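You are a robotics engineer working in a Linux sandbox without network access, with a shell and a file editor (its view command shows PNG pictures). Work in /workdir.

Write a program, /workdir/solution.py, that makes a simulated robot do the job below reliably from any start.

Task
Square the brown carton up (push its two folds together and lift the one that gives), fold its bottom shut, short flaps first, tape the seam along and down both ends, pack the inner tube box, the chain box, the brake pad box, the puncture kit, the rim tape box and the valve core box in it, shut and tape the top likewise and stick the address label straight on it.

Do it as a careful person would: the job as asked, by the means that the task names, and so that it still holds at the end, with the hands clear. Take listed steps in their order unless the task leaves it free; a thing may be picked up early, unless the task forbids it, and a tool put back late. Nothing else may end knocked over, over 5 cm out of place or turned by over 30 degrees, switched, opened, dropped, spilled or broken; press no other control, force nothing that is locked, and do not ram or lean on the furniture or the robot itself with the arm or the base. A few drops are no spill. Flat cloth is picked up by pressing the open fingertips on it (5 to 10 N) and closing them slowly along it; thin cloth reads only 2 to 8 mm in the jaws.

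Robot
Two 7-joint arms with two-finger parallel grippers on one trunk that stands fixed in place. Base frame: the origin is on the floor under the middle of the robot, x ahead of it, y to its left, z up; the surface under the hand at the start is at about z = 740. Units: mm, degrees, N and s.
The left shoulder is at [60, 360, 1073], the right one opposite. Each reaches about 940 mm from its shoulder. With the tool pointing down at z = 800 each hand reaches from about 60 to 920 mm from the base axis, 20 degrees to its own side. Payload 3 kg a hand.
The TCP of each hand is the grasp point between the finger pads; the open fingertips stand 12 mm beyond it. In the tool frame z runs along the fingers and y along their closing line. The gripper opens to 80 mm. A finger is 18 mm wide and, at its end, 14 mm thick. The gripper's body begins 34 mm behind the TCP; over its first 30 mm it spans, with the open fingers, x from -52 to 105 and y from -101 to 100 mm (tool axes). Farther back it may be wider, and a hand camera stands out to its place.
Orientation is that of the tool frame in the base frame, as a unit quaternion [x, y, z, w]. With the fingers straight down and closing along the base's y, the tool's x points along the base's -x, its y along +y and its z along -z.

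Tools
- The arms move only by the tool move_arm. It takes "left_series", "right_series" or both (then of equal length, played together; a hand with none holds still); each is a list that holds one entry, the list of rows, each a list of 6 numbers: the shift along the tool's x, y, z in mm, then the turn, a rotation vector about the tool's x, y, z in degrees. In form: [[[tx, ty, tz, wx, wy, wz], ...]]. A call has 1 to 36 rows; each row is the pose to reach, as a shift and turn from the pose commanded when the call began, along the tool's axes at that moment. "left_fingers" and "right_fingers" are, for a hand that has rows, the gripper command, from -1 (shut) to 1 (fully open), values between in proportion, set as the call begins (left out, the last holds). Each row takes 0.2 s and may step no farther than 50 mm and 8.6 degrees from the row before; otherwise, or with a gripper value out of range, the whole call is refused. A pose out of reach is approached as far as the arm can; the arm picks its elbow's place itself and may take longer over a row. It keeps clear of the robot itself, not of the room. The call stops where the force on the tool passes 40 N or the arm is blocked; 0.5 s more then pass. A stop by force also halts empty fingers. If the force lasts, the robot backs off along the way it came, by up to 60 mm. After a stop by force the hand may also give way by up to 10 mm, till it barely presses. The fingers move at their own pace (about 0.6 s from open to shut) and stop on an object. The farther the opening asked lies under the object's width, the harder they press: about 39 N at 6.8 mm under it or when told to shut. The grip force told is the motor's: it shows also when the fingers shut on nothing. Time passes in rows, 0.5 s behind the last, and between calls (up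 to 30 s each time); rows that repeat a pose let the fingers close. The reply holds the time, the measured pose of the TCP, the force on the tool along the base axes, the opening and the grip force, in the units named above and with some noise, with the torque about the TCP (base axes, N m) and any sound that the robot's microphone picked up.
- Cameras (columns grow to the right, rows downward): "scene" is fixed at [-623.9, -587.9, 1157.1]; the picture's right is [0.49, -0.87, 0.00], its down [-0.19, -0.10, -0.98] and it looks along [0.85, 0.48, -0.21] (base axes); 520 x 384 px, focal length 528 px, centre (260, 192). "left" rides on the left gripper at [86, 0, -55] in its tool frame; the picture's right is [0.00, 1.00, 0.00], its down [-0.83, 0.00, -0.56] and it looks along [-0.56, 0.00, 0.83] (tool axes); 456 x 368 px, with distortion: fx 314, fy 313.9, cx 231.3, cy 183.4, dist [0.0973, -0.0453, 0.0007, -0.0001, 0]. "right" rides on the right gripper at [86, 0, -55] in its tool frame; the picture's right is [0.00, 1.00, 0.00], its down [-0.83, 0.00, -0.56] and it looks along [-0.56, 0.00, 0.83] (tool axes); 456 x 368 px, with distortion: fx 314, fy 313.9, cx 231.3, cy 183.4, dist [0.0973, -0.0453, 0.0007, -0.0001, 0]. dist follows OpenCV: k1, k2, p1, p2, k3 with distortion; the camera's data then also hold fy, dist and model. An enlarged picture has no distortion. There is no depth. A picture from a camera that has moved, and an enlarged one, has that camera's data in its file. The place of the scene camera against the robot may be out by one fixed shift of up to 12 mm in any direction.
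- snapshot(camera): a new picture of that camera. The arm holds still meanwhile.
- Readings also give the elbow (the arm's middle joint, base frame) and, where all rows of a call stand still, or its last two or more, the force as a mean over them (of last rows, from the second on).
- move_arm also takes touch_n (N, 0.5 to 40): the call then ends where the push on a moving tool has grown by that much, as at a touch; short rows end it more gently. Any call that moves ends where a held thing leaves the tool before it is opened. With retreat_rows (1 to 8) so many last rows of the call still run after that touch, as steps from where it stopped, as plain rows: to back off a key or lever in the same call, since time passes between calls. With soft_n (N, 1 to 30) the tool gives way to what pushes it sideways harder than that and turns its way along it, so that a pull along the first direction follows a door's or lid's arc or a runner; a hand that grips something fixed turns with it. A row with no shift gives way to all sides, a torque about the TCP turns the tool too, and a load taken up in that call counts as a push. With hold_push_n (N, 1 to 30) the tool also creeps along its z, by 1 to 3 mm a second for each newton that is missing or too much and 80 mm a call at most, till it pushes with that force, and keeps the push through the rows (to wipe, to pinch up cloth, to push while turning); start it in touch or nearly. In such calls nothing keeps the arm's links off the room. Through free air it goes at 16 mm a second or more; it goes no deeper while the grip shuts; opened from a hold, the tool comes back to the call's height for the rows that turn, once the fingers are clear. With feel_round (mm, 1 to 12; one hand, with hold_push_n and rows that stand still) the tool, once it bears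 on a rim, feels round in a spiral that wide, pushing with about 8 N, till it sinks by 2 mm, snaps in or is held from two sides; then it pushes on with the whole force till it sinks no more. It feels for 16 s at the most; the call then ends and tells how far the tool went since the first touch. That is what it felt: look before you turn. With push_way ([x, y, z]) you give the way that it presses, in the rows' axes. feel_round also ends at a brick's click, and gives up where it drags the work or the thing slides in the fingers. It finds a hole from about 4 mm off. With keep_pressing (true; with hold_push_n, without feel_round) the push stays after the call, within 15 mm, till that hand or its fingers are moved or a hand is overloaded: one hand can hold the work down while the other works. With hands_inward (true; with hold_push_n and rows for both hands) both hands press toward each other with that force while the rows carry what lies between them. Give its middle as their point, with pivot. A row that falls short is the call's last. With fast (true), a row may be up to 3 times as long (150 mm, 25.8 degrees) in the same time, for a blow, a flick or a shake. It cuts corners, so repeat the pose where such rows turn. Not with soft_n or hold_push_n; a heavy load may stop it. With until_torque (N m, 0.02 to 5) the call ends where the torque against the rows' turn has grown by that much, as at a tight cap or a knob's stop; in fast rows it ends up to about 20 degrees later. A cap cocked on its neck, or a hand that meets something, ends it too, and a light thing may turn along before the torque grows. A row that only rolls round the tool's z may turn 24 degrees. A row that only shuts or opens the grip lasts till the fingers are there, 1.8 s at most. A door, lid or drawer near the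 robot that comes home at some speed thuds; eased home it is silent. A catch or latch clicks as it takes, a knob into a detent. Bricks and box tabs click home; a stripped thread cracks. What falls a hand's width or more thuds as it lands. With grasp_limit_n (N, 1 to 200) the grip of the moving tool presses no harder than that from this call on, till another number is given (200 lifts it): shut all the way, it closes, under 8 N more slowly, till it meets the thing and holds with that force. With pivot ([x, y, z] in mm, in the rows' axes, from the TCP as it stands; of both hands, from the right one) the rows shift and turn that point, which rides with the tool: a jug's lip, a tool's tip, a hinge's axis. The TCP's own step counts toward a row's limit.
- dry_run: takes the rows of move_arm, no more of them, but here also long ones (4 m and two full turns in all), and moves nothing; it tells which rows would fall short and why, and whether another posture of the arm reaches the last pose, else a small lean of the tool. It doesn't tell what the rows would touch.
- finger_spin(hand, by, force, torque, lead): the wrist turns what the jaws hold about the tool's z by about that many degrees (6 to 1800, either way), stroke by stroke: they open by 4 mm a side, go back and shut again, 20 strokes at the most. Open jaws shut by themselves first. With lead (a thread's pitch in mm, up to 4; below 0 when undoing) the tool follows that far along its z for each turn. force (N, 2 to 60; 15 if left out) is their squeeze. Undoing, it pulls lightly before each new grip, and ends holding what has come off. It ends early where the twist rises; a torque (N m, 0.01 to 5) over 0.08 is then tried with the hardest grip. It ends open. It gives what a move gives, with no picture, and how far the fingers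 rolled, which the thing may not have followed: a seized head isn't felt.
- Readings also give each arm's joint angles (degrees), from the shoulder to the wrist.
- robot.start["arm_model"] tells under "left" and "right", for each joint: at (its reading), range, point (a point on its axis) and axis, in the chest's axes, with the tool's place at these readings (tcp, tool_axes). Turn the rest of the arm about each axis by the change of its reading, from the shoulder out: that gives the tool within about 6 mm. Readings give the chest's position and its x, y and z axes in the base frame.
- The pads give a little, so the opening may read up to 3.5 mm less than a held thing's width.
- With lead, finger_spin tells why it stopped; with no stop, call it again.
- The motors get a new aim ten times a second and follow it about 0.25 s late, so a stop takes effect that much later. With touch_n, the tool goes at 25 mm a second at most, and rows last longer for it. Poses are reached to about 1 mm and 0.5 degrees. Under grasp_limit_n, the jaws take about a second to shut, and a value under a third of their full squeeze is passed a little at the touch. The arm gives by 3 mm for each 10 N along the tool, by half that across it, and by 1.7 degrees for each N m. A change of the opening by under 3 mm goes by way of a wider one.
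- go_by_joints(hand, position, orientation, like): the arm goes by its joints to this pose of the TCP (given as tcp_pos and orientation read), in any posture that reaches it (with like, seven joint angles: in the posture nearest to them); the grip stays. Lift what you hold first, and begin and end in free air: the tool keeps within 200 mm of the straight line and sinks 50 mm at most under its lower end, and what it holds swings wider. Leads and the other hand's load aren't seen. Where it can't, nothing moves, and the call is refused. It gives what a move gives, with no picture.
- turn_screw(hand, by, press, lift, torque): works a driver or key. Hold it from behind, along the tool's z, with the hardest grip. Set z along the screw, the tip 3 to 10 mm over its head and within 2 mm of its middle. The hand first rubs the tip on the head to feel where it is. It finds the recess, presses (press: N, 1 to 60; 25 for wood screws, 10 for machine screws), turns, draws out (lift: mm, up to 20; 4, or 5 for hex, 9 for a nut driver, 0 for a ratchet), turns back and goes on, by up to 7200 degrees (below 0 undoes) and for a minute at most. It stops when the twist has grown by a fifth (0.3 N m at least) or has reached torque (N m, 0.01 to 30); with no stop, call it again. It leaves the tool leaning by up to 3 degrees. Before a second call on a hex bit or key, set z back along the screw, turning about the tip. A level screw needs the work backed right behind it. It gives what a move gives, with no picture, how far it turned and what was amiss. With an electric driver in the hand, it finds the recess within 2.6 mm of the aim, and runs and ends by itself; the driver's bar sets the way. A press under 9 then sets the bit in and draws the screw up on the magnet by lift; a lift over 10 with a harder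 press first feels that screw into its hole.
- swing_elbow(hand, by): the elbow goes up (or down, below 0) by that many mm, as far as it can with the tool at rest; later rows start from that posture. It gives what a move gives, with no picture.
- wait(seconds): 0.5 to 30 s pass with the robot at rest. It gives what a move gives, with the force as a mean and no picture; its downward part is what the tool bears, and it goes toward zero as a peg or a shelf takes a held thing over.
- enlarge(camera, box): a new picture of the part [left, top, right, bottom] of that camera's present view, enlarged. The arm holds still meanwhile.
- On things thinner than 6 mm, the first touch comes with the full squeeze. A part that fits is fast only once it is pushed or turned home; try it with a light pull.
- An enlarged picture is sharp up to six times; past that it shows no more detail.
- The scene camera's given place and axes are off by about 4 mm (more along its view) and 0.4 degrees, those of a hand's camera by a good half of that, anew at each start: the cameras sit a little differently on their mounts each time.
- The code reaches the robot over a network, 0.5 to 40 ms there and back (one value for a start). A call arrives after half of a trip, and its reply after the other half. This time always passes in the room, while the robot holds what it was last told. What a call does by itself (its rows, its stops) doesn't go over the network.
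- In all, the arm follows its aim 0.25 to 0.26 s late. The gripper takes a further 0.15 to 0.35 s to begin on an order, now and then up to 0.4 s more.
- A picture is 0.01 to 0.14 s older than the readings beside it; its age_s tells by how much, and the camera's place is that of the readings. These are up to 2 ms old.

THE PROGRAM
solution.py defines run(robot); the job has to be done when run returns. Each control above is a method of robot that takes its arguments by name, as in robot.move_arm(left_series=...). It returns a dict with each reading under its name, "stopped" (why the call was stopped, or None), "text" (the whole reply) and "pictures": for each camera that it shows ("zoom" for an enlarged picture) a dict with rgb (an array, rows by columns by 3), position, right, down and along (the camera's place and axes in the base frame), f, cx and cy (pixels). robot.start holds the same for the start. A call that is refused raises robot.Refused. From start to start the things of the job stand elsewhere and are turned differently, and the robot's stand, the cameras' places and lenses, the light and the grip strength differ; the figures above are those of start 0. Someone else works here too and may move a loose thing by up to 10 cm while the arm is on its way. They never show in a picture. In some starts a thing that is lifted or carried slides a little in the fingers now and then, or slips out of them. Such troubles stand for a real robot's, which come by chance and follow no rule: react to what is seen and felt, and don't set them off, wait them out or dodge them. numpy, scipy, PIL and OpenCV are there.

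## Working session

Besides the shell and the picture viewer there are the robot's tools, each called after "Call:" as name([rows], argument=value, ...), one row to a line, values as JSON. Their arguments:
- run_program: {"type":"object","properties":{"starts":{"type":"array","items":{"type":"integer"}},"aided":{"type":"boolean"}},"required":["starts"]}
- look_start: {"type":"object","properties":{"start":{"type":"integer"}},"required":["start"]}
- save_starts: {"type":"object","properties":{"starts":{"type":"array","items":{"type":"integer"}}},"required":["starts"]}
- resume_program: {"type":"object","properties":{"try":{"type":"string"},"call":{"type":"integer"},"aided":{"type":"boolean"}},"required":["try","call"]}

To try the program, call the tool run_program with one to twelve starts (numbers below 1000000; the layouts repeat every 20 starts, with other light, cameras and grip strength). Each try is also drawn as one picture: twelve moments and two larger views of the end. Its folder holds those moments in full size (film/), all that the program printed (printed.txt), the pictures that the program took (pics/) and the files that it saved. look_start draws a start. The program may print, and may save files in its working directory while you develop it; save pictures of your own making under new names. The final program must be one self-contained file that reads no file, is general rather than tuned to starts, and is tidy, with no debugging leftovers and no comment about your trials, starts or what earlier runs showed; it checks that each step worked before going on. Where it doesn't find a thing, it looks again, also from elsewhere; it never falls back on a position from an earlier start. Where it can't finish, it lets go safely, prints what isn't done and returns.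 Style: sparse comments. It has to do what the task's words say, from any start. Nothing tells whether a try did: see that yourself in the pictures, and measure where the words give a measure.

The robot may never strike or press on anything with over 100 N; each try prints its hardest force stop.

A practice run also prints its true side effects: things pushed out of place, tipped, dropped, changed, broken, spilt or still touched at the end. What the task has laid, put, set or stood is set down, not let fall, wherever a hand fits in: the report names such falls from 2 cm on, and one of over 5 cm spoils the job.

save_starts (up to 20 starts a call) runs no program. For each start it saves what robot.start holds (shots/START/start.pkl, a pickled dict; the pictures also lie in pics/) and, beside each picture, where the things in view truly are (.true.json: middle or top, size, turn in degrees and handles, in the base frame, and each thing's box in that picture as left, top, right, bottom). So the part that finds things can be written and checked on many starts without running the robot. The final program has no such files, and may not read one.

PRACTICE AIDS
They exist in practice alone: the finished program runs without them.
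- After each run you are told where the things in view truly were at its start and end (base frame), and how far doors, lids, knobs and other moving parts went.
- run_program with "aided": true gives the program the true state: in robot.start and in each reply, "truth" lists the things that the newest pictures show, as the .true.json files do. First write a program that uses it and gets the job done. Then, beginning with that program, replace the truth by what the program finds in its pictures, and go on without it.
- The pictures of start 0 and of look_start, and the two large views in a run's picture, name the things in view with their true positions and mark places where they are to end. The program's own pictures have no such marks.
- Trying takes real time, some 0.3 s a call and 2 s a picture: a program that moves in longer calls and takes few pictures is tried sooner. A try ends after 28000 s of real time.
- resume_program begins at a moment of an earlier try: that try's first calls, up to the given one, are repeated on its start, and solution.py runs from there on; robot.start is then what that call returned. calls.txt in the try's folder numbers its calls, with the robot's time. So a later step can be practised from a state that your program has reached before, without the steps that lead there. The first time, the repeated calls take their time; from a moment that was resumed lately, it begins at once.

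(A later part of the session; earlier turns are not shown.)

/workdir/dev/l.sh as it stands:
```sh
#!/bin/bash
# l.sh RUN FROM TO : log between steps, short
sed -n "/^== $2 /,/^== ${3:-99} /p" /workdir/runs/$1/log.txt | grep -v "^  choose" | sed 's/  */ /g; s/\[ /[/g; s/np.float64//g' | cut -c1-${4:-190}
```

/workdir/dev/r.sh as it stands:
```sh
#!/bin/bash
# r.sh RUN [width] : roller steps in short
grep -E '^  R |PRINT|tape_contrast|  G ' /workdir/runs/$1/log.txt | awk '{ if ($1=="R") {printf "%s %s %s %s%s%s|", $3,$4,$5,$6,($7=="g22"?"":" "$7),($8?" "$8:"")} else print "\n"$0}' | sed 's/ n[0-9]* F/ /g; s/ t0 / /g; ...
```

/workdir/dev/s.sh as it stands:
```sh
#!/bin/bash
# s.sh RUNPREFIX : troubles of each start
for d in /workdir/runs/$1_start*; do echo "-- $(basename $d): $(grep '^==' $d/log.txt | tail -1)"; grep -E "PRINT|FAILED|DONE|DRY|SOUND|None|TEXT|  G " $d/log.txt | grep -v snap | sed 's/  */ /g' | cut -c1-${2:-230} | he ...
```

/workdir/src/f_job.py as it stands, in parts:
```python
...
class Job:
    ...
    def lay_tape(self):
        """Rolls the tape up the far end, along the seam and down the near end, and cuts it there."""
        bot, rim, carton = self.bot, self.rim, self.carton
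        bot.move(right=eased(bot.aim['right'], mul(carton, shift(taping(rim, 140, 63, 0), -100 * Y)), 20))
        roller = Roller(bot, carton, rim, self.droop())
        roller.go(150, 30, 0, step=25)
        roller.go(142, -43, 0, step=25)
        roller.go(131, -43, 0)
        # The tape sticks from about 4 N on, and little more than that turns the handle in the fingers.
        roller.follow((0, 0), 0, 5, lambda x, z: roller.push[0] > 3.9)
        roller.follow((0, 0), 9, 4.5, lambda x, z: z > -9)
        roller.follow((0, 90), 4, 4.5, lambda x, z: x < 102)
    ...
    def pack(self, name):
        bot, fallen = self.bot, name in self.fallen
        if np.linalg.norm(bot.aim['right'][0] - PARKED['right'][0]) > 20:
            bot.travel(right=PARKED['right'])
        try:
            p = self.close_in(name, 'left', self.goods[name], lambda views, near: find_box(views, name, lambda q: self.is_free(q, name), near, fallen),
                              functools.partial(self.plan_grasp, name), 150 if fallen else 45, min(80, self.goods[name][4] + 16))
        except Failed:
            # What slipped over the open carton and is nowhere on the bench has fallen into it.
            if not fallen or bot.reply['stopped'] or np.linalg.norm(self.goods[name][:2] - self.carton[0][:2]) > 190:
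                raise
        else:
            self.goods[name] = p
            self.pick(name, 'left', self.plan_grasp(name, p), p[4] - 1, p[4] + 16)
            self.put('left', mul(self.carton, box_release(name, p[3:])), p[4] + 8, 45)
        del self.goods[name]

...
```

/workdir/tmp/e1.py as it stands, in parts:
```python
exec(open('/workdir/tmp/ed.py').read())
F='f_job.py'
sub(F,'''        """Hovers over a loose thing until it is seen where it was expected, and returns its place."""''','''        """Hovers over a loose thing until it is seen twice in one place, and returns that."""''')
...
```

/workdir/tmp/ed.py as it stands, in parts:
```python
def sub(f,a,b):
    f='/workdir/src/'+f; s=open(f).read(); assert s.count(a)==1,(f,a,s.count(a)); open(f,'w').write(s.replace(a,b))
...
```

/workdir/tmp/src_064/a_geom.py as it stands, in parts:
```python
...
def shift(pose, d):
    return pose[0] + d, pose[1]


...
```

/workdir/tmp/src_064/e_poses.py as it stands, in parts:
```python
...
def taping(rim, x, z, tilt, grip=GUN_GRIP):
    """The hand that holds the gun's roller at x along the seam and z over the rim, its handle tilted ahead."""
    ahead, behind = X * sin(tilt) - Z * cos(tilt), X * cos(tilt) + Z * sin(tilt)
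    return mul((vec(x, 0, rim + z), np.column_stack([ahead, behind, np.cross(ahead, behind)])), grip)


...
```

Call:
resume_program(try="064_start10", call=75, aided=true)

```text
start 10: the program ran to its end; ended at 260 s after 95 calls; force stops 0; side effects: none; picture: runs/066_start10/film.png
truly, at the start (base frame, mm): brown carton middle [517.0, 92.0, 742.0], turned -87.0 degrees; inner tube box middle [454.0, 287.0, 761.0], turned 22.0 degrees; brown carton inside top [473.0, 89.0, 818.0], turned -87.0 degrees; chain box middle [464.0, 405.0, 754.0], turned 116.0 degrees; brake pad box middle [618.0, 280.0, 755.0], turned -121.0 degrees; puncture kit middle [743.0, 306.0, 751.0], turned 57.0 degrees; rim tape box middle [691.0, 190.0, 752.0], turned -67.0 degrees; valve core box middle [562.0, 428.0, 752.0], turned 51.0 degrees; address label middle [471.0, -412.0, 815.0], turned -84.0 degrees; brown carton back wall middle [526.0, -58.0, 751.0], turned to 178.0 degrees (shut 90.0, open 0.0); brown carton back bottom flap middle [437.0, -63.0, 751.0], turned to 0.0 degrees (shut 90.0, open 0.0); brown carton back top flap middle [614.0, -53.0, 751.0], turned to 0.0 degrees (shut 90.0, open 0.0); brown carton front bottom flap middle [429.0, 87.0, 742.0], turned to 0.0 degrees (shut 90.0, open 0.0); sprocket spacer middle [653.0, 505.0, 755.0], turned -90.0 degrees; brown carton left bottom flap middle [431.0, 122.0, 748.0], turned to 0.0 degrees (shut 90.0, open 0.0); brown carton left wall middle [515.0, 127.0, 748.0], turned to 2.0 degrees (shut 90.0, open 0.0)
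truly, at the end (base frame, mm): brown carton middle [476.0, 61.0, 866.0], turned -148.0 degrees; inner tube box middle [454.0, 287.0, 761.0], turned 22.0 degrees; brown carton inside top [517.0, -4.0, 911.0], turned -148.0 degrees; chain box middle [464.0, 405.0, 754.0], turned 116.0 degrees; brake pad box middle [618.0, 280.0, 755.0], turned -121.0 degrees; puncture kit middle [743.0, 306.0, 751.0], turned 57.0 degrees; rim tape box middle [691.0, 190.0, 752.0], turned -67.0 degrees; valve core box middle [562.0, 428.0, 752.0], turned 51.0 degrees; address label middle [471.0, -412.0, 815.0], turned -84.0 degrees; brown carton back bottom flap middle [534.0, -39.0, 917.0], turned to 90.1 degrees (shut 90.0, open 0.0); brown carton front bottom flap middle [496.0, 28.0, 917.0], turned to 90.3 degrees (shut 90.0, open 0.0); brown carton right bottom flap middle [453.0, -46.0, 913.0], turned to 90.0 degrees (shut 90.0, open 0.0); brown carton left bottom flap middle [577.0, 35.0, 913.0], turned to 90.0 degrees (shut 90.0, open 0.0); brown carton back wall middle [554.0, -72.0, 866.0], turned to 91.8 degrees (shut 90.0, open 0.0); brown carton right wall middle [421.0, -65.0, 866.0], turned to 88.2 degrees (shut 90.0, open 0.0); brown carton left wall middle [610.0, 54.0, 866.0], turned to 88.2 degrees (shut 90.0, open 0.0)
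truly, parts that move: brown carton back wall turns from 90 (shut) to 0 (open) degrees: 178 at the start, 45 to 178 on the way, 91.8 at the end; brown carton back bottom flap turns from 90 (shut) to 0 (open) degrees: 0 at the start, 0 to 90.3 on the way, 90.1 at the end; brown carton back top flap turns from 90 (shut) to 0 (open) degrees: 0 at the start, 0 to 1.8 on the way, 1.1 at the end; brown carton front bottom flap turns from 90 (shut) to 0 (open) degrees: 0 at the start, 0 to 90.3 on the way, 90.3 at the end; brown carton left bottom flap turns from 90 (shut) to 0 (open) degrees: 0 at the start, 0 to 164.3 on the way, 90 at the end; brown carton left wall turns from 90 (shut) to 0 (open) degrees: 2 at the start, 2 to 135 on the way, 88.2 at the end; brown carton left top flap turns from 90 (shut) to 0 (open) degrees: 0 at the start, 0 to 0 on the way, 0 at the end; brown carton front top flap turns from 90 (shut) to 0 (open) degrees: 0 at the start, 0 to 1.7 on the way, 1.3 at the end
```

```bash
cd /workdir; dev/s.sh 066; dev/r.sh 066_start10;  dev/l.sh 066_start10 6 | grep -v "^ R " | sed -n 1,24p | cut -c1-150
```

```text
-- 066_start10: == 6 tape the bottom (call 75, 0s)
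 G droop 3.4 93 grip 23.9 [47.4 -2.5 -3.9]
DONE 167 258.6
  G droop 3.4 93 grip 23.9 [47.4 -2.5 -3.9]
150,30 0.0,0.8|142,-43 -0.1,0.4|131,-43 -0.0,0.1|128,-43 -0.0,-0.9|125,-43 0.1,0.1|122,-43 1.6,-0.0|119,-43 3.3,-0.6|117,-43 3.7,-0.5|115,-43 4.0,-0.5 ~|114,-34 3.7,-1.0|113,-25 4.3,0.0 ~|113,-16 4.0,-0.1|113,-7 3.8,-0.9|112,-3 4.2,0.3 g23 ~|110,1 4.2,-0.6|110,5 4.0,-0.2|109,9 4.0,2.5 ~|107,12 3.2,3.3|104,15 4.3,3.0|101,18 3.2,6.9|92,18 0.2,3.7 ~|83,16 0.9,7.8|74,16 1.1,9.0|40,17 1.1,12.0 ~|0,18 t10 0.1,8.3 ~|-35,18 t25 0.1,7.5 ~|-65,18 t42 -0.1,3.2 ~|-90,15 -0.3,6.2 ~|-95,15 0.1,5.3|-100,14 -0.2,5.0 ~|-105,14 0.8,5.7|-110,14 0.3,5.9|-115,14 -0.4,6.5|-120,15 -0.7,5.4|-125,13 -0.1,0.2|-127,9 -5.1,6.7|-137,3 -0.1,-0.1|-137,-17 -0.5,0.4|-128,-17 -4.5,1.3 ~|-127,-17 -4.2,1.0|-126,-17 -4.6,1.2|-126,-25 -4.0,0.8|-125,-33 -4.8,1.2 g23 ~|-124,-41 -2.1,0.1 g23|-122,-49 -4.8,1.3 g23|-122,-57 -3.0,0.3 g23|-121,-57 t48 -2.3,-0.9 g23|-119,-57 t44 -5.5,4.0 g23|-119,-57 t40 -8.0,8.9 g23|-122,-57 t36 -6.8,7.3 g24|-123,-57 t32 -8.0,12.3 g24|-148,-57 t32 0.2,-0.4|-165,83 t20 -0.1,0.1 SNAP|
  164 tape_contrast 0.30
== 6 tape the bottom (call 75, 0s)
 76 move 132s r [522 -241 1040] F[-0.1 -0.3 -0.4] g50 [29, -8, -12, 132, -10, 60, 32] 
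 78 move 134s r [521 -240 883] F[-1.3 0.5 0.5] g50 
 79 find_gun [697.9 -304. -9.5] err [-2.2 -1.4] 0.5 0.3s
 81 move 135s r [522 -242 881] F[0.1 -0.4 0.6] g50 
 82 find_gun [698.1 -304. -9.5] err [-2. -1.5] 0.5 0.3s
 83 move 136s r [522 -236 814] F[0. 0.8 0. ] g50 
 84 move 139s r [522 -241 771] F[-0.3 0.4 0. ] g50 
 85 move 141s r [523 -240 773] F[0.7 1.5 5.3] g23 T[-30 -3 -6] 
 87 move 146s r [522 -242 1068] F[0.5 0.3 -4.5] g22 T[7 16 5] [13, 24, -4, 88, 10, 122, 15] 
 88 move 149s l [459 -36 1034] F[-0.1 0.6 0.1] g80 [46, 5, -1, 118, 0, 57, -105] 
 89 move 149s l [460 -36 1014] F[0.3 0.3 0.5] g80 
 90 move 150s l [460 -37 976] F[1.2 0.3 0.2] g80 
 91 move 151s l [460 -37 966] F[-1.1 1.2 2.3] g63 
 92 move 152s l [461 -38 957] F[-0.2 0.1 2.8] g52 
 93 move 154s l [461 -38 948] F[1.3 1. 5.9] g42 
 94 move 155s l [461 -39 937] F[-0.3 -0.7 8.6] g37 
 95 move 156s l [461 -38 932] F[0.3 -1. 8.9] g37 
 96 move 161s r [711 -7 1164] F[0.5 -0.3 -3.9] g22 T[-2 -5 8] [7, 54, 8, 50, 79, 106, 76] 
 G droop 3.4 93 grip 23.9 [47.4 -2.5 -3.9]
 98 move 163s r [667 84 1130] F[0.2 0.4 -3.4] g22 T[2 -1 10] 
 99 move 164s r [664 81 1055] F[-0.2 0.4 -3.8] g22 T[1 2 11] 
 100 move 165s r [654 74 1056] F[-0.4 -0.2 -4.1] g22 T[-2 -1 9] 
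 101 move 166s r [651 73 1056] F[0.2 0. -5.1] g22 T[3 -2 6] 
```

```bash
cd /workdir; grep -h "PRINT.*left the tool" runs/*/log.txt | cut -c1-150 | sort | uniq -c; grep -l "left the tool" runs/*/log.txt | while read f; do echo $f $(grep -m1 -B0 "left the tool" $f | cut -c1-170); done; ls runs | tail -40 | tr '\n' ' '
```

```text
      1 PRINT pack the chain box: stopped in row 7 (left hand): the held thing left the tool; the commanded pose is now the measured one
      1 PRINT pack the inner tube box: stopped in row 7 (left hand): the held thing left the tool; the commanded pose is now the measured one
      1 PRINT pack the puncture kit: stopped in row 9 (left hand): the held thing left the tool; the commanded pose is now the measured one
      1 PRINT tape the bottom: stopped in row 2 (right hand): the held thing left the tool; the commanded pose is now the measured one
      1 PRINT tape the bottom: stopped in row 3 (right hand): the held thing left the tool; the commanded pose is now the measured one
      1 PRINT tape the bottom: stopped in row 4 (right hand): the held thing left the tool; the commanded pose is now the measured one
runs/055_start8/log.txt 131 move 238s l [ 527 232 1135] F[ 0.5 0.7 -1.3] g50 q[-20, -16, 32, 124, 11, 70, -84] r [ 560 -171 958] F[ 2.7 -0.4 -0.6] g0 q[130, -30, -102, 123, -43, 62, 52] s
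runs/059_start0/log.txt 116 move 184s l [ 473 208 1145] F[-2. -4. 0.5] g80 [8, -22, 10, 130, 6, 71, -75] r [ 448 -212 848] F[-1.3 -1.6 0.3] g0 [63, 7, -40, 151, -6, 27, 32] stopped in
runs/059_start3/log.txt 324 move 538s l [ 502 256 1135] F[ 1.3 1. -0.1] g14 [82, -40, -56, 128, -32, 78, -50] r [ 543 -149 1066] F[ 0.3 0.1 -0.7] g0 [120, -31, -84, 117, -37, 77, 61] sto
runs/059_start6/log.txt 261 move 432s l [435 304 959] F[ 0.8 -2.1 0.6] g0 [4, -17, 4, 155, 0, 46, -17] r [ 429 -402 1082] F[ 0.9 -2.3 -0.6] g80 [-24, -34, 17, 148, 10, 65, -15] stopped in r
runs/061_start0/log.txt 190 move 293s l [ 589 141 1101] F[0.8 0. 0. ] g80 [34, 4, -12, 109, 2, 68, -117] r [ 451 -218 832] F[ 1.1 -0.1 0.7] g0 [17, 9, 3, 150, -19, 25, 40] stopped in row
runs/061_start3/log.txt 263 move 420s l [485 292 967] F[ 0.2 -2.6 0.4] g0 [22, -8, -17, 144, 12, 52, -1] r [ 431 -401 1080] F[-0.5 -2.8 -0.3] g80 [3, -32, -8, 148, -5, 64, -2] stopped in ro
runs/061_start7/log.txt 371 move 509s l [ 458 75 1144] F[-2.8 -3.9 0.9] g80 [10, -14, 23, 123, 8, 70, -61] r [ 525 -328 865] F[-1.5 -3.5 0.5] g0 [-116, -16, 124, 143, 12, 30, 7] stopped
052_start16 052_start17 052_start18 052_start19 052_start5 053_start1 053_start2 053_start5 053_start8 054_start1 054_start2 054_start5 054_start8 055_start1 055_start2 055_start5 055_start8 056_start2 057_start2 058_start1 058_start2 058_start5 058_start8 059_start0 059_start3 059_start4 059_start6 060_start6 061_start0 061_start3 061_start7 061_start9 062_start7 063_start7 064_start10 064_start11 064_start3 064_start7 065_start3 066_start10 
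```

```bash
cd /workdir; grep -B8 -A3 "left the tool" runs/059_start3/log.txt | sed 's/  */ /g' | cut -c1-200; grep "^==" runs/059_start3/log.txt | tail -2;  grep -B5 -A3 "left the tool" runs/055_start8/log.txt | sed 's/  */ /g' | cut -c1-200; python3 - <<'E'
exec(open('/workdir/tmp/ed.py').read())
sub('f_job.py','shift(taping(rim, 140, 63, 0), -100 * Y)','shift(taping(rim, 140, 63, 0), -70 * Y)')
sub('f_job.py',"p[4] - 1, p[4] + 16)","p[4] - 1, p[4] + 18)")
E
python3 dev/b.py; python3 dev/mock.py 3
```

```text
 317 move 530s l [446 68 875] F[-4.1 4.9 17.8] g28 
 318 move 531s l [446 67 865] F[-4.9 6.5 31.3] g29 
 319 move 532s l [446 66 864] F[-9. 4.1 37.4] g29 
PRINT tape the top: the left hand fell short of a pose
 320 move 534s l [449 66 982] F[-0.3 0. 0.4] g14 r [ 539 -146 1143] F[-0.1 0. -4.4] g22 T[ 9 31 -2] 
 321 move 536s l [ 501 256 1136] F[ 0.1 -0.4 0.7] g14 
 322 move 538s r [ 542 -150 1070] F[0. 0.7 0.2] g0 
 322 SOUND ['heard: thud']
 324 move 538s l [ 502 256 1135] F[ 1.3 1. -0.1] g14 [82, -40, -56, 128, -32, 78, -50] r [ 543 -149 1066] F[ 0.3 0.1 -0.7] g0 [120, -31, -84, 117, -37, 77, 61] stopped in row 2 (right hand): the held 
FAILED Dropped('stopped in row 2 (right hand): the held thing left the tool; the commanded pose is now the measured one') [('attempt', 1487), ('recover', 1474), ('let_go', 1133), ('put_gun_back', 1281
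 left [ 502. 256.1 1135. ] aim [ 502. 256.1 1135. ] [ 82. -40. -56. 128. -32. 78. -50.]
 right [ 543.3 -149. 1066. ] aim [ 543.3 -149. 1066. ] [120. -31. -84. 117. -37. 77. 61.]
end C[521.0, 32.0, 792.0] y-162.0 t90 bbf=90 btf=35.1 bw=92.3 fbf=90 ftf=45 ltf=88.5 lw=87.7 rbf=89.7 rtf=88.2 rw=87.7
== 18 fold the long top flaps (call 291, 482s)
== 19 tape the top (call 302, 508s)
 126 move 226s r [ 367 24 1053] F[-9.8 -3. 7.4] g22 q 
 127 move 228s r [ 342 16 1050] F[ 0.6 0.2 -4.2] g22 q 
 128 move 231s r [ 340 17 1184] F[ 0.1 0. -3.5] g22 q 
 129 move 232s l [ 532 138 1007] F[-0.1 -0.9 1.2] g50 q 
 130 move 234s l [ 526 232 1135] F[-0.5 0. 0.4] g50 q 
 131 move 238s l [ 527 232 1135] F[ 0.5 0.7 -1.3] g50 q[-20, -16, 32, 124, 11, 70, -84] r [ 560 -171 958] F[ 2.7 -0.4 -0.6] g0 q[130, -30, -102, 123, -43, 62, 52] stopped in row 21 (right hand): the h
 131 SOUND ['heard: thud']
FAILED Failed('stopped in row 21 (right hand): the held thing left the tool; the commanded pose is now the measured one') [('tape', 1222), ('put_gun', 1161), ('move', 308)]
 left [ 527. 231.6 1135. ] aim [ 527. 231.6 1135. ] [-20. -16. 32. 124. 11. 70. -84.]
 right [ 559.7 -171.3 958.1] aim [ 559.3 -171.2 958.3] [ 130. -30. -102. 123. -43. 62. 52.]
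oint angles: [130.1, -30.4, -102.4, 123.4, -43.2, 62.3, 52.4]
right_elbow: [235.4, -442.9, 1337.8]
right joints allow a turn about the tool's z of: [80.0, -270.0]
chest position: [1.0, -0.4, 1072.9]
chest axes: [[1.0, 0.0001, -0.0009], [-0.0001, 1.0, 0.0003], [0.0009, -0.0003, 1.0]]
heard: thud
stopped in row 21 (right hand): the held thing left the tool; the commanded pose is now the measured one
end C[506.0, 142.0, 866.0] y-163.0 t90 bbf=90.1 btf=1.1 bw=89.3 fbf=90.3 lbf=90 lw=90.7 rbf=90 rtf=-0 rw=90.7
DONE 458 0.0
end 
calls 355 rows 2377 pics 70
```

Call:
run_program(starts=[21,24,25,26,28,32,33,34], aided=true)

```text
start 21: the program ran to its end; ended at 808 s after 489 calls; force stops 1, the hardest at 40 N; side effects: none; picture: runs/067_start21/film.png
truly, at the start (base frame, mm): brown carton middle [501.0, -10.0, 742.0], turned -74.0 degrees; inner tube box middle [402.0, 184.0, 761.0], turned 5.0 degrees; brown carton inside top [458.0, -22.0, 818.0], turned -74.0 degrees; chain box middle [365.0, 295.0, 754.0], turned 157.0 degrees; brake pad box middle [528.0, 175.0, 755.0], turned -5.0 degrees; puncture kit middle [511.0, 277.0, 751.0], turned -67.0 degrees; rim tape box middle [669.0, 108.0, 752.0], turned -6.0 degrees; valve core box middle [762.0, 182.0, 752.0], turned -117.0 degrees; address label middle [470.0, -504.0, 815.0], turned -99.0 degrees; brown carton back top flap middle [627.0, -130.0, 751.0], turned to 0.0 degrees (shut 90.0, open 0.0); red tape gun middle [546.0, -327.0, 769.0], turned 2.0 degrees; brown carton back wall middle [542.0, -154.0, 751.0], turned to 178.0 degrees (shut 90.0, open 0.0); brown carton right bottom flap middle [470.0, -211.0, 744.0], turned to -0.0 degrees (shut 90.0, open 0.0); brown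 carton back bottom flap middle [457.0, -179.0, 751.0], turned to 0.0 degrees (shut 90.0, open 0.0); brown carton front top flap middle [586.0, 15.0, 742.0], turned to 0.0 degrees (shut 90.0, open 0.0); sprocket spacer middle [603.0, 405.0, 755.0], turned -90.0 degrees
truly, at the end (base frame, mm): brown carton middle [522.0, 18.0, 792.0], turned -150.0 degrees; address label middle [496.0, 58.0, 845.0], turned -61.0 degrees; brown carton front top flap middle [503.0, 51.0, 843.0], turned to 90.2 degrees (shut 90.0, open 0.0); brown carton back top flap middle [465.0, 118.0, 843.0], turned to 90.1 degrees (shut 90.0, open 0.0); brown carton right top flap middle [420.0, 47.0, 839.0], turned to 89.9 degrees (shut 90.0, open 0.0); brown carton left top flap middle [548.0, 122.0, 839.0], turned to 89.9 degrees (shut 90.0, open 0.0); brown carton back wall middle [446.0, 151.0, 792.0], turned to 89.5 degrees (shut 90.0, open 0.0); brown carton right wall middle [387.0, 29.0, 792.0], turned to 90.5 degrees (shut 90.0, open 0.0); brown carton left wall middle [581.0, 141.0, 792.0], turned to 90.5 degrees (shut 90.0, open 0.0); sprocket spacer middle [603.0, 405.0, 755.0], turned -90.0 degrees; sprocket spacer middle [678.0, 405.0, 755.0], turned -90.0 degrees; red tape gun middle [554.0, -335.0, 769.0], turned -1.0 degrees; twelve-tooth sprocket middle [613.0, 490.0, 756.0], turned -90.0 degrees
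truly, parts that move: brown carton back top flap turns from 90 (shut) to 0 (open) degrees: 0 at the start, -117.7 to 90.3 on the way, 90.1 at the end; brown carton back wall turns from 90 (shut) to 0 (open) degrees: 178 at the start, 45.9 to 178 on the way, 89.5 at the end; brown carton right bottom flap turns from 90 (shut) to 0 (open) degrees: -0 at the start, -0 to 160.9 on the way, 89.7 at the end; brown carton back bottom flap turns from 90 (shut) to 0 (open) degrees: 0 at the start, 0 to 90.3 on the way, 90 at the end; brown carton front top flap turns from 90 (shut) to 0 (open) degrees: 0 at the start, -118.7 to 90.3 on the way, 90.2 at the end; brown carton left top flap turns from 90 (shut) to 0 (open) degrees: 0 at the start, -122.4 to 131.9 on the way, 89.9 at the end; brown carton left wall turns from 90 (shut) to 0 (open) degrees: 2 at the start, 2 to 134.1 on the way, 90.5 at the end; brown carton left bottom flap turns from 90 (shut) to 0 (open) degrees: 0 at the start, 0 to 165.2 on the way, 89.7 at the end
fold the long top flaps: the left hand fell short of a pose
fold the long top flaps: stopped in row 2 (left hand): the force on the tool passed its limit at 40 N (the readings are from after the stop); the commanded pose is now the measured one

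start 24: the program ran to its end; ended at 732 s after 458 calls; force stops 2, the hardest at 40 N; side effects: none; picture: runs/067_start24/film.png
truly, at the start (base frame, mm): brown carton middle [404.0, 204.0, 742.0], turned -82.0 degrees; inner tube box middle [377.0, 395.0, 761.0], turned 9.0 degrees; brown carton inside top [360.0, 198.0, 818.0], turned -82.0 degrees; chain box middle [406.0, 530.0, 754.0], turned -107.0 degrees; brake pad box middle [512.0, 382.0, 755.0], turned 7.0 degrees; puncture kit middle [612.0, 189.0, 751.0], turned 119.0 degrees; rim tape box middle [594.0, 298.0, 752.0], turned -118.0 degrees; valve core box middle [692.0, 466.0, 752.0], turned -10.0 degrees; address label middle [488.0, -325.0, 815.0], turned -84.0 degrees; brown carton back top flap middle [512.0, 67.0, 751.0], turned to 0.0 degrees (shut 90.0, open 0.0); brown carton back wall middle [424.0, 56.0, 751.0], turned to 178.0 degrees (shut 90.0, open 0.0); brown carton front top flap middle [492.0, 216.0, 742.0], turned to 0.0 degrees (shut 90.0, open 0.0); brown carton back bottom flap middle [336.0, 44.0, 751.0], turned to 0.0 degrees (shut 90.0, open 0.0); brown carton left top flap middle [484.0, 250.0, 748.0], turned to 0.0 degrees (shut 90.0, open 0.0); sprocket spacer middle [553.0, 605.0, 755.0], turned -90.0 degrees; brown carton left wall middle [400.0, 239.0, 748.0], turned to 2.0 degrees (shut 90.0, open 0.0)
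truly, at the end (base frame, mm): brown carton middle [415.0, 96.0, 792.0], turned -85.0 degrees; inner tube box middle [339.0, 94.0, 765.0], turned 5.0 degrees; brown carton inside top [339.0, 89.0, 748.0], turned -85.0 degrees; chain box middle [340.0, 95.0, 800.0], turned -175.0 degrees; brake pad box middle [367.0, 148.0, 773.0], turned 4.0 degrees; puncture kit middle [378.0, 40.0, 758.0], turned -179.0 degrees; rim tape box middle [311.0, 32.0, 759.0], turned -84.0 degrees; valve core box middle [302.0, 139.0, 759.0], turned 5.0 degrees; address label middle [488.0, -325.0, 815.0], turned -84.0 degrees; brown carton left top flap middle [327.0, 235.0, 855.0], turned to -65.0 degrees (shut 90.0, open 0.0); brown carton right top flap middle [351.0, -56.0, 856.0], turned to -63.5 degrees (shut 90.0, open 0.0); brown carton front top flap middle [450.0, 98.0, 860.0], turned to -63.5 degrees (shut 90.0, open 0.0); brown carton back top flap middle [228.0, 80.0, 859.0], turned to -66.2 degrees (shut 90.0, open 0.0); brown carton left wall middle [329.0, 201.0, 792.0], turned to 89.9 degrees (shut 90.0, open 0.0); brown carton right wall middle [348.0, -22.0, 792.0], turned to 89.9 degrees (shut 90.0, open 0.0); brown carton back wall middle [262.0, 83.0, 793.0], turned to 90.1 degrees (shut 90.0, open 0.0)
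truly, parts that move: brown carton back top flap turns from 90 (shut) to 0 (open) degrees: 0 at the start, -121.9 to 1.2 on the way, -66.2 at the end; brown carton back wall turns from 90 (shut) to 0 (open) degrees: 178 at the start, 45.1 to 178 on the way, 90.1 at the end; brown carton front top flap turns from 90 (shut) to 0 (open) degrees: 0 at the start, -117.4 to 1.2 on the way, -63.5 at the end; brown carton back bottom flap turns from 90 (shut) to 0 (open) degrees: 0 at the start, 0 to 90.3 on the way, 89.9 at the end; brown carton left top flap turns from 90 (shut) to 0 (open) degrees: 0 at the start, -124.7 to 0 on the way, -65 at the end; brown carton left wall turns from 90 (shut) to 0 (open) degrees: 2 at the start, 2 to 134.9 on the way, 89.9 at the end; brown carton left bottom flap turns from 90 (shut) to 0 (open) degrees: 0 at the start, 0 to 165.3 on the way, 89.7 at the end; brown carton front bottom flap turns from 90 (shut) to 0 (open) degrees: 0 at the start, 0 to 90.3 on the way, 90 at the end
tape the bottom: stopped in row 9 (right hand): the held thing left the tool; the commanded pose is now the measured one
open the top flaps: stopped in row 5 (left hand): the force on the tool passed its limit at 40 N (the readings are from after the stop); the commanded pose is now the measured one
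pack the puncture kit: stopped in row 4 (left hand): the force on the tool passed its limit at 40 N (the readings are from after the stop); the commanded pose is now the measured one
pack the inner tube box: stopped in row 7 (left hand): the held thing left the tool; the commanded pose is now the measured one
fold the short top flaps: the left hand fell short of a pose
fold the short top flaps: the left hand fell short of a pose
fold the short top flaps: the left hand fell short of a pose
fold the short top flaps: the left hand fell short of a pose
fold the short top flaps: the left hand fell short of a pose

start 25: the program ran to its end; ended at 148 s after 121 calls; force stops 1, the hardest at 45 N; side effects: none; picture: runs/067_start25/film.png
truly, at the start (base frame, mm): inner tube box middle [412.0, 304.0, 761.0], turned 0.0 degrees; brown carton inside top [623.0, 91.0, 818.0], turned 175.0 degrees; chain box middle [429.0, 431.0, 754.0], turned -27.0 degrees; brake pad box middle [334.0, 416.0, 755.0], turned -89.0 degrees; puncture kit middle [533.0, 292.0, 751.0], turned -79.0 degrees; rim tape box middle [613.0, 366.0, 752.0], turned -67.0 degrees; valve core box middle [750.0, 275.0, 752.0], turned 67.0 degrees; address label middle [434.0, -404.0, 815.0], turned -102.0 degrees; brown carton back top flap middle [463.0, -30.0, 751.0], turned to 0.0 degrees (shut 90.0, open 0.0); sprocket spacer middle [603.0, 505.0, 755.0], turned -90.0 degrees; brown carton back wall middle [470.0, 59.0, 751.0], turned to 178.0 degrees (shut 90.0, open 0.0); red tape gun middle [490.0, -250.0, 769.0], turned 1.0 degrees; brown carton front top flap middle [612.0, -42.0, 742.0], turned to 0.0 degrees (shut 90.0, open 0.0); brown carton right wall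 middle [435.0, 62.0, 744.0], turned to 2.0 degrees (shut 90.0, open 0.0); twelve-tooth sprocket middle [613.0, 590.0, 756.0], turned -90.0 degrees; brown carton left top flap middle [647.0, -41.0, 748.0], turned to 0.0 degrees (shut 90.0, open 0.0)
truly, at the end (base frame, mm): brown carton middle [611.0, 37.0, 742.0], turned 168.0 degrees; inner tube box middle [412.0, 304.0, 761.0], turned 0.0 degrees; chain box middle [429.0, 431.0, 754.0], turned -27.0 degrees; brake pad box middle [334.0, 416.0, 755.0], turned -89.0 degrees; puncture kit middle [533.0, 292.0, 751.0], turned -79.0 degrees; rim tape box middle [613.0, 366.0, 752.0], turned -67.0 degrees; valve core box middle [750.0, 275.0, 752.0], turned 67.0 degrees; address label middle [434.0, -404.0, 815.0], turned -102.0 degrees; brown carton back top flap middle [533.0, -38.0, 882.0], turned to 0.0 degrees (shut 90.0, open 0.0); brown carton back wall middle [551.0, 49.0, 882.0], turned to 114.4 degrees (shut 90.0, open 0.0); brown carton back bottom flap middle [569.0, 136.0, 882.0], turned to 0.0 degrees (shut 90.0, open 0.0); brown carton right top flap middle [455.0, -17.0, 811.0], turned to 0.2 degrees (shut 90.0, open 0.0); brown carton right wall middle [472.0, 66.0, 811.0], turned to 65.6 degrees (shut 90.0, open 0.0); red tape gun middle [490.0, -250.0, 769.0], turned 1.0 degrees; brown carton right bottom flap middle [490.0, 149.0, 811.0], turned to 1.3 degrees (shut 90.0, open 0.0); label feeder middle [460.0, -410.0, 777.0], turned -102.0 degrees
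truly, parts that move: brown carton back top flap turns from 90 (shut) to 0 (open) degrees: 0 at the start, 0 to 0 on the way, 0 at the end; brown carton back wall turns from 90 (shut) to 0 (open) degrees: 178 at the start, 45 to 178 on the way, 114.4 at the end; brown carton front top flap turns from 90 (shut) to 0 (open) degrees: 0 at the start, 0 to 0.9 on the way, 0.7 at the end; brown carton right wall turns from 90 (shut) to 0 (open) degrees: 2 at the start, 2 to 135 on the way, 65.6 at the end; brown carton left top flap turns from 90 (shut) to 0 (open) degrees: 0 at the start, -0.7 to 0.5 on the way, -0.5 at the end; brown carton right bottom flap turns from 90 (shut) to 0 (open) degrees: -0 at the start, -0 to 1.3 on the way, 1.3 at the end; brown carton back bottom flap turns from 90 (shut) to 0 (open) degrees: 0 at the start, 0 to 0 on the way, 0 at the end; brown carton front bottom flap turns from 90 (shut) to 0 (open) degrees: 0 at the start, 0 to 0 on the way, 0 at the end
square the carton: the left hand fell short of a pose
square the carton: the flat carton is not to be seen
square the carton: the flat carton is not to be seen
square the carton: the flat carton is not to be seen
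square the carton: the flat carton is not to be seen

start 26: the program ran to its end; ended at 800 s after 496 calls; force stops 0; side effects: none; picture: runs/067_start26/film.png
truly, at the start (base frame, mm): brown carton middle [523.0, 50.0, 742.0], turned -90.0 degrees; inner tube box middle [485.0, 224.0, 761.0], turned -27.0 degrees; brown carton inside top [478.0, 50.0, 818.0], turned -90.0 degrees; chain box middle [431.0, 352.0, 754.0], turned 154.0 degrees; brake pad box middle [736.0, 32.0, 755.0], turned -70.0 degrees; puncture kit middle [566.0, 339.0, 751.0], turned -139.0 degrees; rim tape box middle [756.0, 309.0, 752.0], turned 124.0 degrees; valve core box middle [705.0, 174.0, 752.0], turned -65.0 degrees; address label middle [523.0, -460.0, 815.0], turned -90.0 degrees; red tape gun middle [552.0, -304.0, 769.0], turned 0.0 degrees; brown carton back top flap middle [612.0, -100.0, 751.0], turned to 0.0 degrees (shut 90.0, open 0.0); brown carton back wall middle [523.0, -100.0, 751.0], turned to 178.0 degrees (shut 90.0, open 0.0); brown carton left wall middle [523.0, 85.0, 748.0], turned to 2.0 degrees (shut 90.0, open 0.0); brown carton left bottom flap middle [438.0, 85.0, 748.0], turned to 0.0 degrees (shut 90.0, open 0.0); sprocket spacer middle [653.0, 455.0, 755.0], turned -90.0 degrees; brown carton left top flap middle [608.0, 85.0, 748.0], turned to 0.0 degrees (shut 90.0, open 0.0)
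truly, at the end (base frame, mm): brown carton middle [555.0, 2.0, 792.0], turned -158.0 degrees; address label middle [548.0, 46.0, 845.0], turned -68.0 degrees; brown carton front top flap middle [541.0, 37.0, 843.0], turned to 90.1 degrees (shut 90.0, open 0.0); brown carton back top flap middle [509.0, 107.0, 843.0], turned to 90.1 degrees (shut 90.0, open 0.0); brown carton right top flap middle [456.0, 45.0, 839.0], turned to 89.8 degrees (shut 90.0, open 0.0); brown carton left top flap middle [593.0, 100.0, 839.0], turned to 89.8 degrees (shut 90.0, open 0.0); brown carton back wall middle [494.0, 143.0, 792.0], turned to 91.3 degrees (shut 90.0, open 0.0); brown carton left wall middle [628.0, 115.0, 792.0], turned to 88.7 degrees (shut 90.0, open 0.0); brown carton right wall middle [421.0, 30.0, 792.0], turned to 88.7 degrees (shut 90.0, open 0.0); red tape gun middle [552.0, -313.0, 769.0], turned -1.0 degrees; sprocket spacer middle [653.0, 455.0, 755.0], turned -90.0 degrees
truly, parts that move: brown carton back top flap turns from 90 (shut) to 0 (open) degrees: 0 at the start, -114.7 to 90.3 on the way, 90.1 at the end; brown carton back wall turns from 90 (shut) to 0 (open) degrees: 178 at the start, 45.5 to 178 on the way, 91.3 at the end; brown carton left wall turns from 90 (shut) to 0 (open) degrees: 2 at the start, 2 to 134.5 on the way, 88.7 at the end; brown carton left bottom flap turns from 90 (shut) to 0 (open) degrees: 0 at the start, 0 to 163.7 on the way, 89.7 at the end; brown carton left top flap turns from 90 (shut) to 0 (open) degrees: 0 at the start, -123.3 to 132.3 on the way, 89.8 at the end; brown carton back bottom flap turns from 90 (shut) to 0 (open) degrees: 0 at the start, 0 to 90.2 on the way, 90 at the end; brown carton right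 bottom flap turns from 90 (shut) to 0 (open) degrees: -0 at the start, -0 to 163.2 on the way, 89.7 at the end; brown carton right wall turns from 90 (shut) to 0 (open) degrees: 2 at the start, 2 to 89.8 on the way, 88.7 at the end
pack the chain box: stopped in row 7 (left hand): the held thing left the tool; the commanded pose is now the measured one

start 28: the program ran to its end; ended at 439 s after 266 calls; force stops 0; side effects: spares carton is still touched; spares carton back is still touched; spares carton back bottom is still touched; spares carton front bottom is still touched; picture: runs/067_start28/film.png
truly, at the start (base frame, mm): brown carton middle [573.0, 200.0, 742.0], turned -90.0 degrees; inner tube box middle [611.0, 465.0, 761.0], turned 97.0 degrees; brown carton inside top [528.0, 200.0, 818.0], turned -90.0 degrees; chain box middle [498.0, 470.0, 754.0], turned 3.0 degrees; brake pad box middle [804.0, 486.0, 755.0], turned -163.0 degrees; puncture kit middle [757.0, 402.0, 751.0], turned -172.0 degrees; rim tape box middle [759.0, 306.0, 752.0], turned 70.0 degrees; valve core box middle [705.0, 512.0, 752.0], turned 98.0 degrees; address label middle [573.0, -310.0, 815.0], turned -90.0 degrees; brown carton back wall middle [573.0, 50.0, 751.0], turned to 178.0 degrees (shut 90.0, open 0.0); brown carton back bottom flap middle [484.0, 50.0, 751.0], turned to 0.0 degrees (shut 90.0, open 0.0); red tape gun middle [602.0, -155.0, 769.0], turned 0.0 degrees; brown carton back top flap middle [662.0, 50.0, 751.0], turned to 0.0 degrees (shut 90.0, open 0.0); brown carton left bottom flap middle [488.0, 235.0, 748.0], turned to 0.0 degrees (shut 90.0, open 0.0); brown carton front bottom flap middle [484.0, 200.0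, 742.0], turned to 0.0 degrees (shut 90.0, open 0.0); label feeder middle [599.0, -310.0, 777.0], turned -90.0 degrees
truly, at the end (base frame, mm): brown carton middle [270.0, 225.0, 786.0], turned -179.0 degrees; inner tube box middle [611.0, 465.0, 761.0], turned 97.0 degrees; chain box middle [498.0, 470.0, 754.0], turned 3.0 degrees; brake pad box middle [804.0, 486.0, 755.0], turned -163.0 degrees; puncture kit middle [757.0, 402.0, 751.0], turned -172.0 degrees; rim tape box middle [759.0, 306.0, 752.0], turned 70.0 degrees; valve core box middle [705.0, 512.0, 752.0], turned 98.0 degrees; address label middle [573.0, -310.0, 815.0], turned -90.0 degrees; brown carton left wall middle [344.0, 149.0, 870.0], turned to 89.2 degrees (shut 90.0, open 0.0); brown carton left bottom flap middle [282.0, 149.0, 873.0], turned to 87.7 degrees (shut 90.0, open 0.0); brown carton left top flap middle [408.0, 149.0, 814.0], turned to 0.0 degrees (shut 90.0, open 0.0); red tape gun middle [615.0, -173.0, 769.0], turned -3.0 degrees; brown carton front bottom flap middle [215.0, 195.0, 835.0], turned to 52.2 degrees (shut 90.0, open 0.0)
truly, parts that move: brown carton back wall turns from 90 (shut) to 0 (open) degrees: 178 at the start, 45 to 178 on the way, 90.8 at the end; brown carton back bottom flap turns from 90 (shut) to 0 (open) degrees: 0 at the start, 0 to 90.1 on the way, 37.4 at the end; brown carton back top flap turns from 90 (shut) to 0 (open) degrees: 0 at the start, 0 to 2.3 on the way, 0.4 at the end; brown carton left bottom flap turns from 90 (shut) to 0 (open) degrees: 0 at the start, 0 to 165.2 on the way, 87.7 at the end; brown carton front bottom flap turns from 90 (shut) to 0 (open) degrees: 0 at the start, 0 to 90.3 on the way, 52.2 at the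 end; brown carton left wall turns from 90 (shut) to 0 (open) degrees: 2 at the start, 2 to 135 on the way, 89.2 at the end; brown carton left top flap turns from 90 (shut) to 0 (open) degrees: 0 at the start, 0 to 0 on the way, 0 at the end; brown carton front top flap turns from 90 (shut) to 0 (open) degrees: 0 at the start, 0 to 2.1 on the way, 1.4 at the end
tape the bottom: the right hand fell short of a pose
tape the bottom: the right hand fell short of a pose
tape the bottom: the right hand fell short of a pose
tape the bottom: the roller is caught
tape the bottom: the carton is not to be seen

start 32: the program ran to its end; ended at 154 s after 120 calls; force stops 1, the hardest at 40 N; side effects: none; picture: runs/067_start32/film.png
truly, at the start (base frame, mm): inner tube box middle [337.0, 233.0, 761.0], turned -1.0 degrees; brown carton inside top [346.0, 24.0, 818.0], turned -76.0 degrees; chain box middle [337.0, 345.0, 754.0], turned 37.0 degrees; brake pad box middle [599.0, 81.0, 755.0], turned -121.0 degrees; puncture kit middle [481.0, 350.0, 751.0], turned -135.0 degrees; rim tape box middle [460.0, 236.0, 752.0], turned -105.0 degrees; valve core box middle [653.0, 254.0, 752.0], turned 71.0 degrees; address label middle [454.0, -465.0, 815.0], turned -77.0 degrees; sprocket spacer middle [553.0, 455.0, 755.0], turned -90.0 degrees; sprocket spacer middle [628.0, 455.0, 755.0], turned -90.0 degrees; twelve-tooth sprocket middle [563.0, 540.0, 756.0], turned -90.0 degrees; spacer rest middle [628.0, 498.0, 747.0], turned -90.0 degrees; sprocket spacer middle [703.0, 455.0, 755.0], turned -90.0 degrees; brown carton back wall middle [425.0, -111.0, 751.0], turned to 178.0 degrees (shut 90.0, open 0.0); sprocket spacer middle [698.0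, 540.0, 755.0], turned -90.0 degrees; brown carton back bottom flap middle [339.0, -132.0, 751.0], turned to 0.0 degrees (shut 90.0, open 0.0)
truly, at the end (base frame, mm): brown carton middle [410.0, -105.0, 742.0], turned -74.0 degrees; inner tube box middle [337.0, 233.0, 761.0], turned -1.0 degrees; chain box middle [337.0, 345.0, 754.0], turned 37.0 degrees; brake pad box middle [599.0, 81.0, 755.0], turned -121.0 degrees; puncture kit middle [481.0, 350.0, 751.0], turned -135.0 degrees; rim tape box middle [460.0, 236.0, 752.0], turned -105.0 degrees; valve core box middle [653.0, 254.0, 752.0], turned 71.0 degrees; address label middle [454.0, -465.0, 815.0], turned -77.0 degrees; brown carton back wall middle [419.0, -135.0, 892.0], turned to 102.2 degrees (shut 90.0, open 0.0); brown carton back top flap middle [504.0, -110.0, 892.0], turned to 0.0 degrees (shut 90.0, open 0.0); brown carton back bottom flap middle [334.0, -160.0, 892.0], turned to 0.0 degrees (shut 90.0, open 0.0); brown carton right top flap middle [527.0, -204.0, 816.0], turned to -0.0 degrees (shut 90.0, open 0.0); brown carton left wall middle [383.0, -13.0, 817.0], turned to 77.8 degrees (shut 90.0, open 0.0); brown carton right wall middle [446.0, -227.0, 817.0], turned to 77.8 degrees (shut 90.0, open 0.0); brown carton left top flap middle [465.0, 11.0, 817.0], turned to 0.0 degrees (shut 90.0, open 0.0); brown carton left bottom flap middle [302.0, -37.0, 817.0], turned to 1.3 degrees (shut 90.0, open 0.0)
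truly, parts that move: brown carton back wall turns from 90 (shut) to 0 (open) degrees: 178 at the start, 45 to 178 on the way, 102.2 at the end; brown carton back bottom flap turns from 90 (shut) to 0 (open) degrees: 0 at the start, 0 to 0 on the way, 0 at the end; brown carton right bottom flap turns from 90 (shut) to 0 (open) degrees: -0 at the start, -0 to -0 on the way, -0 at the end; brown carton back top flap turns from 90 (shut) to 0 (open) degrees: 0 at the start, 0 to 0 on the way, 0 at the end; brown carton right top flap turns from 90 (shut) to 0 (open) degrees: -0 at the start, -0 to -0 on the way, -0 at the end; brown carton front top flap turns from 90 (shut) to 0 (open) degrees: 0 at the start, 0 to 0 on the way, 0 at the end; brown carton left top flap turns from 90 (shut) to 0 (open) degrees: 0 at the start, 0 to 0 on the way, 0 at the end; brown carton left wall turns from 90 (shut) to 0 (open) degrees: 2 at the start, 2 to 135 on the way, 77.8 at the end
square the carton: stopped in row 4 (right hand): the force on the tool passed its limit at 40 N (the readings are from after the stop); the commanded pose is now the measured one
square the carton: the left hand fell short of a pose
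square the carton: the flat carton is not to be seen
square the carton: the flat carton is not to be seen
square the carton: the flat carton is not to be seen

start 33: the program ran to its end; ended at 980 s after 595 calls; force stops 2, the hardest at 40 N; side effects: none; picture: runs/067_start33/film.png
truly, at the start (base frame, mm): brown carton middle [525.0, 167.0, 742.0], turned -70.0 degrees; inner tube box middle [465.0, 456.0, 761.0], turned 90.0 degrees; brown carton inside top [483.0, 152.0, 818.0], turned -70.0 degrees; chain box middle [368.0, 450.0, 754.0], turned 26.0 degrees; brake pad box middle [662.0, 454.0, 755.0], turned 1.0 degrees; puncture kit middle [693.0, 345.0, 751.0], turned -44.0 degrees; rim tape box middle [501.0, 344.0, 752.0], turned -154.0 degrees; valve core box middle [563.0, 467.0, 752.0], turned 43.0 degrees; address label middle [434.0, -353.0, 815.0], turned -100.0 degrees; sprocket spacer middle [603.0, 555.0, 755.0], turned -90.0 degrees; brown carton back top flap middle [660.0, 57.0, 751.0], turned to 0.0 degrees (shut 90.0, open 0.0); brown carton back wall middle [577.0, 26.0, 751.0], turned to 178.0 degrees (shut 90.0, open 0.0); twelve-tooth sprocket middle [613.0, 640.0, 756.0], turned -90.0 degrees; sprocket spacer middle [678.0, 555.0, 755.0], turned -90.0 degrees; red tape gun middle [557.0, -188.0, 769.0], turned 4.0 degrees; spacer rest middle [678.0, 598.0, 747.0], turned -90.0 degrees
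truly, at the end (base frame, mm): brown carton middle [488.0, 83.0, 792.0], turned -151.0 degrees; address label middle [475.0, 125.0, 845.0], turned -59.0 degrees; brown carton front top flap middle [469.0, 116.0, 843.0], turned to 90.2 degrees (shut 90.0, open 0.0); brown carton back top flap middle [431.0, 183.0, 843.0], turned to 90.2 degrees (shut 90.0, open 0.0); brown carton right top flap middle [386.0, 114.0, 839.0], turned to 89.9 degrees (shut 90.0, open 0.0); brown carton left top flap middle [514.0, 186.0, 839.0], turned to 89.9 degrees (shut 90.0, open 0.0); brown carton back wall middle [412.0, 217.0, 792.0], turned to 90.2 degrees (shut 90.0, open 0.0); brown carton right wall middle [353.0, 95.0, 792.0], turned to 89.8 degrees (shut 90.0, open 0.0); brown carton left wall middle [547.0, 205.0, 792.0], turned to 89.8 degrees (shut 90.0, open 0.0); brown carton back bottom flap middle [431.0, 183.0, 742.0], turned to 90.0 degrees (shut 90.0, open 0.0); red tape gun middle [561.0, -204.0, 769.0], turned 5.0 degrees
truly, parts that move: brown carton back top flap turns from 90 (shut) to 0 (open) degrees: 0 at the start, -117.7 to 90.3 on the way, 90.2 at the end; brown carton back wall turns from 90 (shut) to 0 (open) degrees: 178 at the start, 47.4 to 178 on the way, 90.2 at the end; brown carton left bottom flap turns from 90 (shut) to 0 (open) degrees: 0 at the start, 0 to 158.9 on the way, 89.7 at the end; brown carton left wall turns from 90 (shut) to 0 (open) degrees: 2 at the start, 2 to 132.6 on the way, 89.8 at the end; brown carton front bottom flap turns from 90 (shut) to 0 (open) degrees: 0 at the start, 0 to 90.3 on the way, 90 at the end; brown carton left top flap turns from 90 (shut) to 0 (open) degrees: 0 at the start, -123.1 to 135.1 on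 the way, 89.9 at the end; brown carton front top flap turns from 90 (shut) to 0 (open) degrees: 0 at the start, -117.3 to 90.3 on the way, 90.2 at the end; brown carton back bottom flap turns from 90 (shut) to 0 (open) degrees: 0 at the start, 0 to 90.3 on the way, 90 at the end
tape the bottom: the right hand fell short of a pose
pack the rim tape box: stopped in row 7 (left hand): the held thing left the tool; the commanded pose is now the measured one
fold the long top flaps: stopped in row 2 (left hand): the force on the tool passed its limit at 40 N (the readings are from after the stop); the commanded pose is now the measured one
tape the top: stopped in row 10 (right hand): the held thing left the tool; the commanded pose is now the measured one
press the label down: stopped in row 8 (left hand): the force on the tool passed its limit at 40 N (the readings are from after the stop); the commanded pose is now the measured one

start 34: the program ran to its end; ended at 126 s after 107 calls; force stops 1, the hardest at 40 N; side effects: none; picture: runs/067_start34/film.png
truly, at the start (base frame, mm): brown carton middle [424.0, -19.0, 742.0], turned -77.0 degrees; inner tube box middle [407.0, 175.0, 761.0], turned -11.0 degrees; brown carton inside top [381.0, -29.0, 818.0], turned -77.0 degrees; chain box middle [387.0, 321.0, 754.0], turned 130.0 degrees; brake pad box middle [624.0, 62.0, 755.0], turned 67.0 degrees; puncture kit middle [565.0, 217.0, 751.0], turned -171.0 degrees; rim tape box middle [662.0, 174.0, 752.0], turned 118.0 degrees; valve core box middle [661.0, 323.0, 752.0], turned -150.0 degrees; address label middle [473.0, -501.0, 815.0], turned -103.0 degrees; brown carton back top flap middle [544.0, -145.0, 751.0], turned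 to 0.0 degrees (shut 90.0, open 0.0); brown carton back wall middle [458.0, -165.0, 751.0], turned to 178.0 degrees (shut 90.0, open 0.0); brown carton right wall middle [466.0, -199.0, 744.0], turned to 2.0 degrees (shut 90.0, open 0.0); brown carton back bottom flap middle [371.0, -185.0, 751.0], turned to 0.0 degrees (shut 90.0, open 0.0); brown carton front top flap middle [511.0, 1.0, 742.0], turned to 0.0 degrees (shut 90.0, open 0.0); brown carton right bottom flap middle [383.0, -218.0, 744.0], turned to -0.0 degrees (shut 90.0, open 0.0); brown carton left top flap middle [499.0, 35.0, 748.0], turned to 0.0 degrees (shut 90.0, open 0.0)
truly, at the end (base frame, mm): brown carton middle [422.0, -98.0, 849.0], turned -77.0 degrees; inner tube box middle [407.0, 175.0, 761.0], turned -11.0 degrees; chain box middle [387.0, 321.0, 754.0], turned 130.0 degrees; brake pad box middle [624.0, 62.0, 755.0], turned 67.0 degrees; puncture kit middle [565.0, 217.0, 751.0], turned -171.0 degrees; rim tape box middle [662.0, 174.0, 752.0], turned 118.0 degrees; address label middle [473.0, -501.0, 815.0], turned -103.0 degrees; brown carton left top flap middle [514.0, -124.0, 957.0], turned to 0.0 degrees (shut 90.0, open 0.0); brown carton left wall middle [432.0, -143.0, 957.0], turned to 73.6 degrees (shut 90.0, open 0.0); brown carton left bottom flap middle [349.0, -161.0, 957.0], turned to 0.0 degrees (shut 90.0, open 0.0); brown carton back top flap middle [542.0, -228.0, 850.0], turned to 0.0 degrees (shut 90.0, open 0.0); brown carton back wall middle [455.0, -248.0, 850.0], turned to 106.4 degrees (shut 90.0, open 0.0); brown carton front bottom flap middle [335.0, -117.0, 849.0], turned to 0.0 degrees (shut 90.0, open 0.0); brown carton back bottom flap middle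 [368.0, -267.0, 850.0], turned to -0.0 degrees (shut 90.0, open 0.0); brown carton front top flap middle [508.0, -79.0, 849.0], turned to 0.9 degrees (shut 90.0, open 0.0); red tape gun middle [519.0, -329.0, 769.0], turned 10.0 degrees
truly, parts that move: brown carton back top flap turns from 90 (shut) to 0 (open) degrees: 0 at the start, 0 to 0 on the way, 0 at the end; brown carton back wall turns from 90 (shut) to 0 (open) degrees: 178 at the start, 45 to 178 on the way, 106.4 at the end; brown carton right wall turns from 90 (shut) to 0 (open) degrees: 2 at the start, 2 to 135 on the way, 133 at the end; brown carton back bottom flap turns from 90 (shut) to 0 (open) degrees: 0 at the start, 0 to 0 on the way, -0 at the end; brown carton front top flap turns from 90 (shut) to 0 (open) degrees: 0 at the start, 0 to 0.9 on the way, 0.9 at the end; brown carton right bottom flap turns from 90 (shut) to 0 (open) degrees: -0 at the start, -0 to 0.3 on the way, 0.3 at the end; brown carton left top flap turns from 90 (shut) to 0 (open) degrees: 0 at the start, 0 to 0 on the way, 0 at the end; brown carton left wall turns from 90 (shut) to 0 (open) degrees: 2 at the start, 2 to 135.1 on the way, 73.6 at the end
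square the carton: the left hand fell short of a pose
square the carton: stopped in row 6 (right hand): the force on the tool passed its limit at 40 N (the readings are from after the stop); the commanded pose is now the measured one
square the carton: the flat carton is not to be seen
square the carton: the flat carton is not to be seen
square the carton: the flat carton is not to be seen
```

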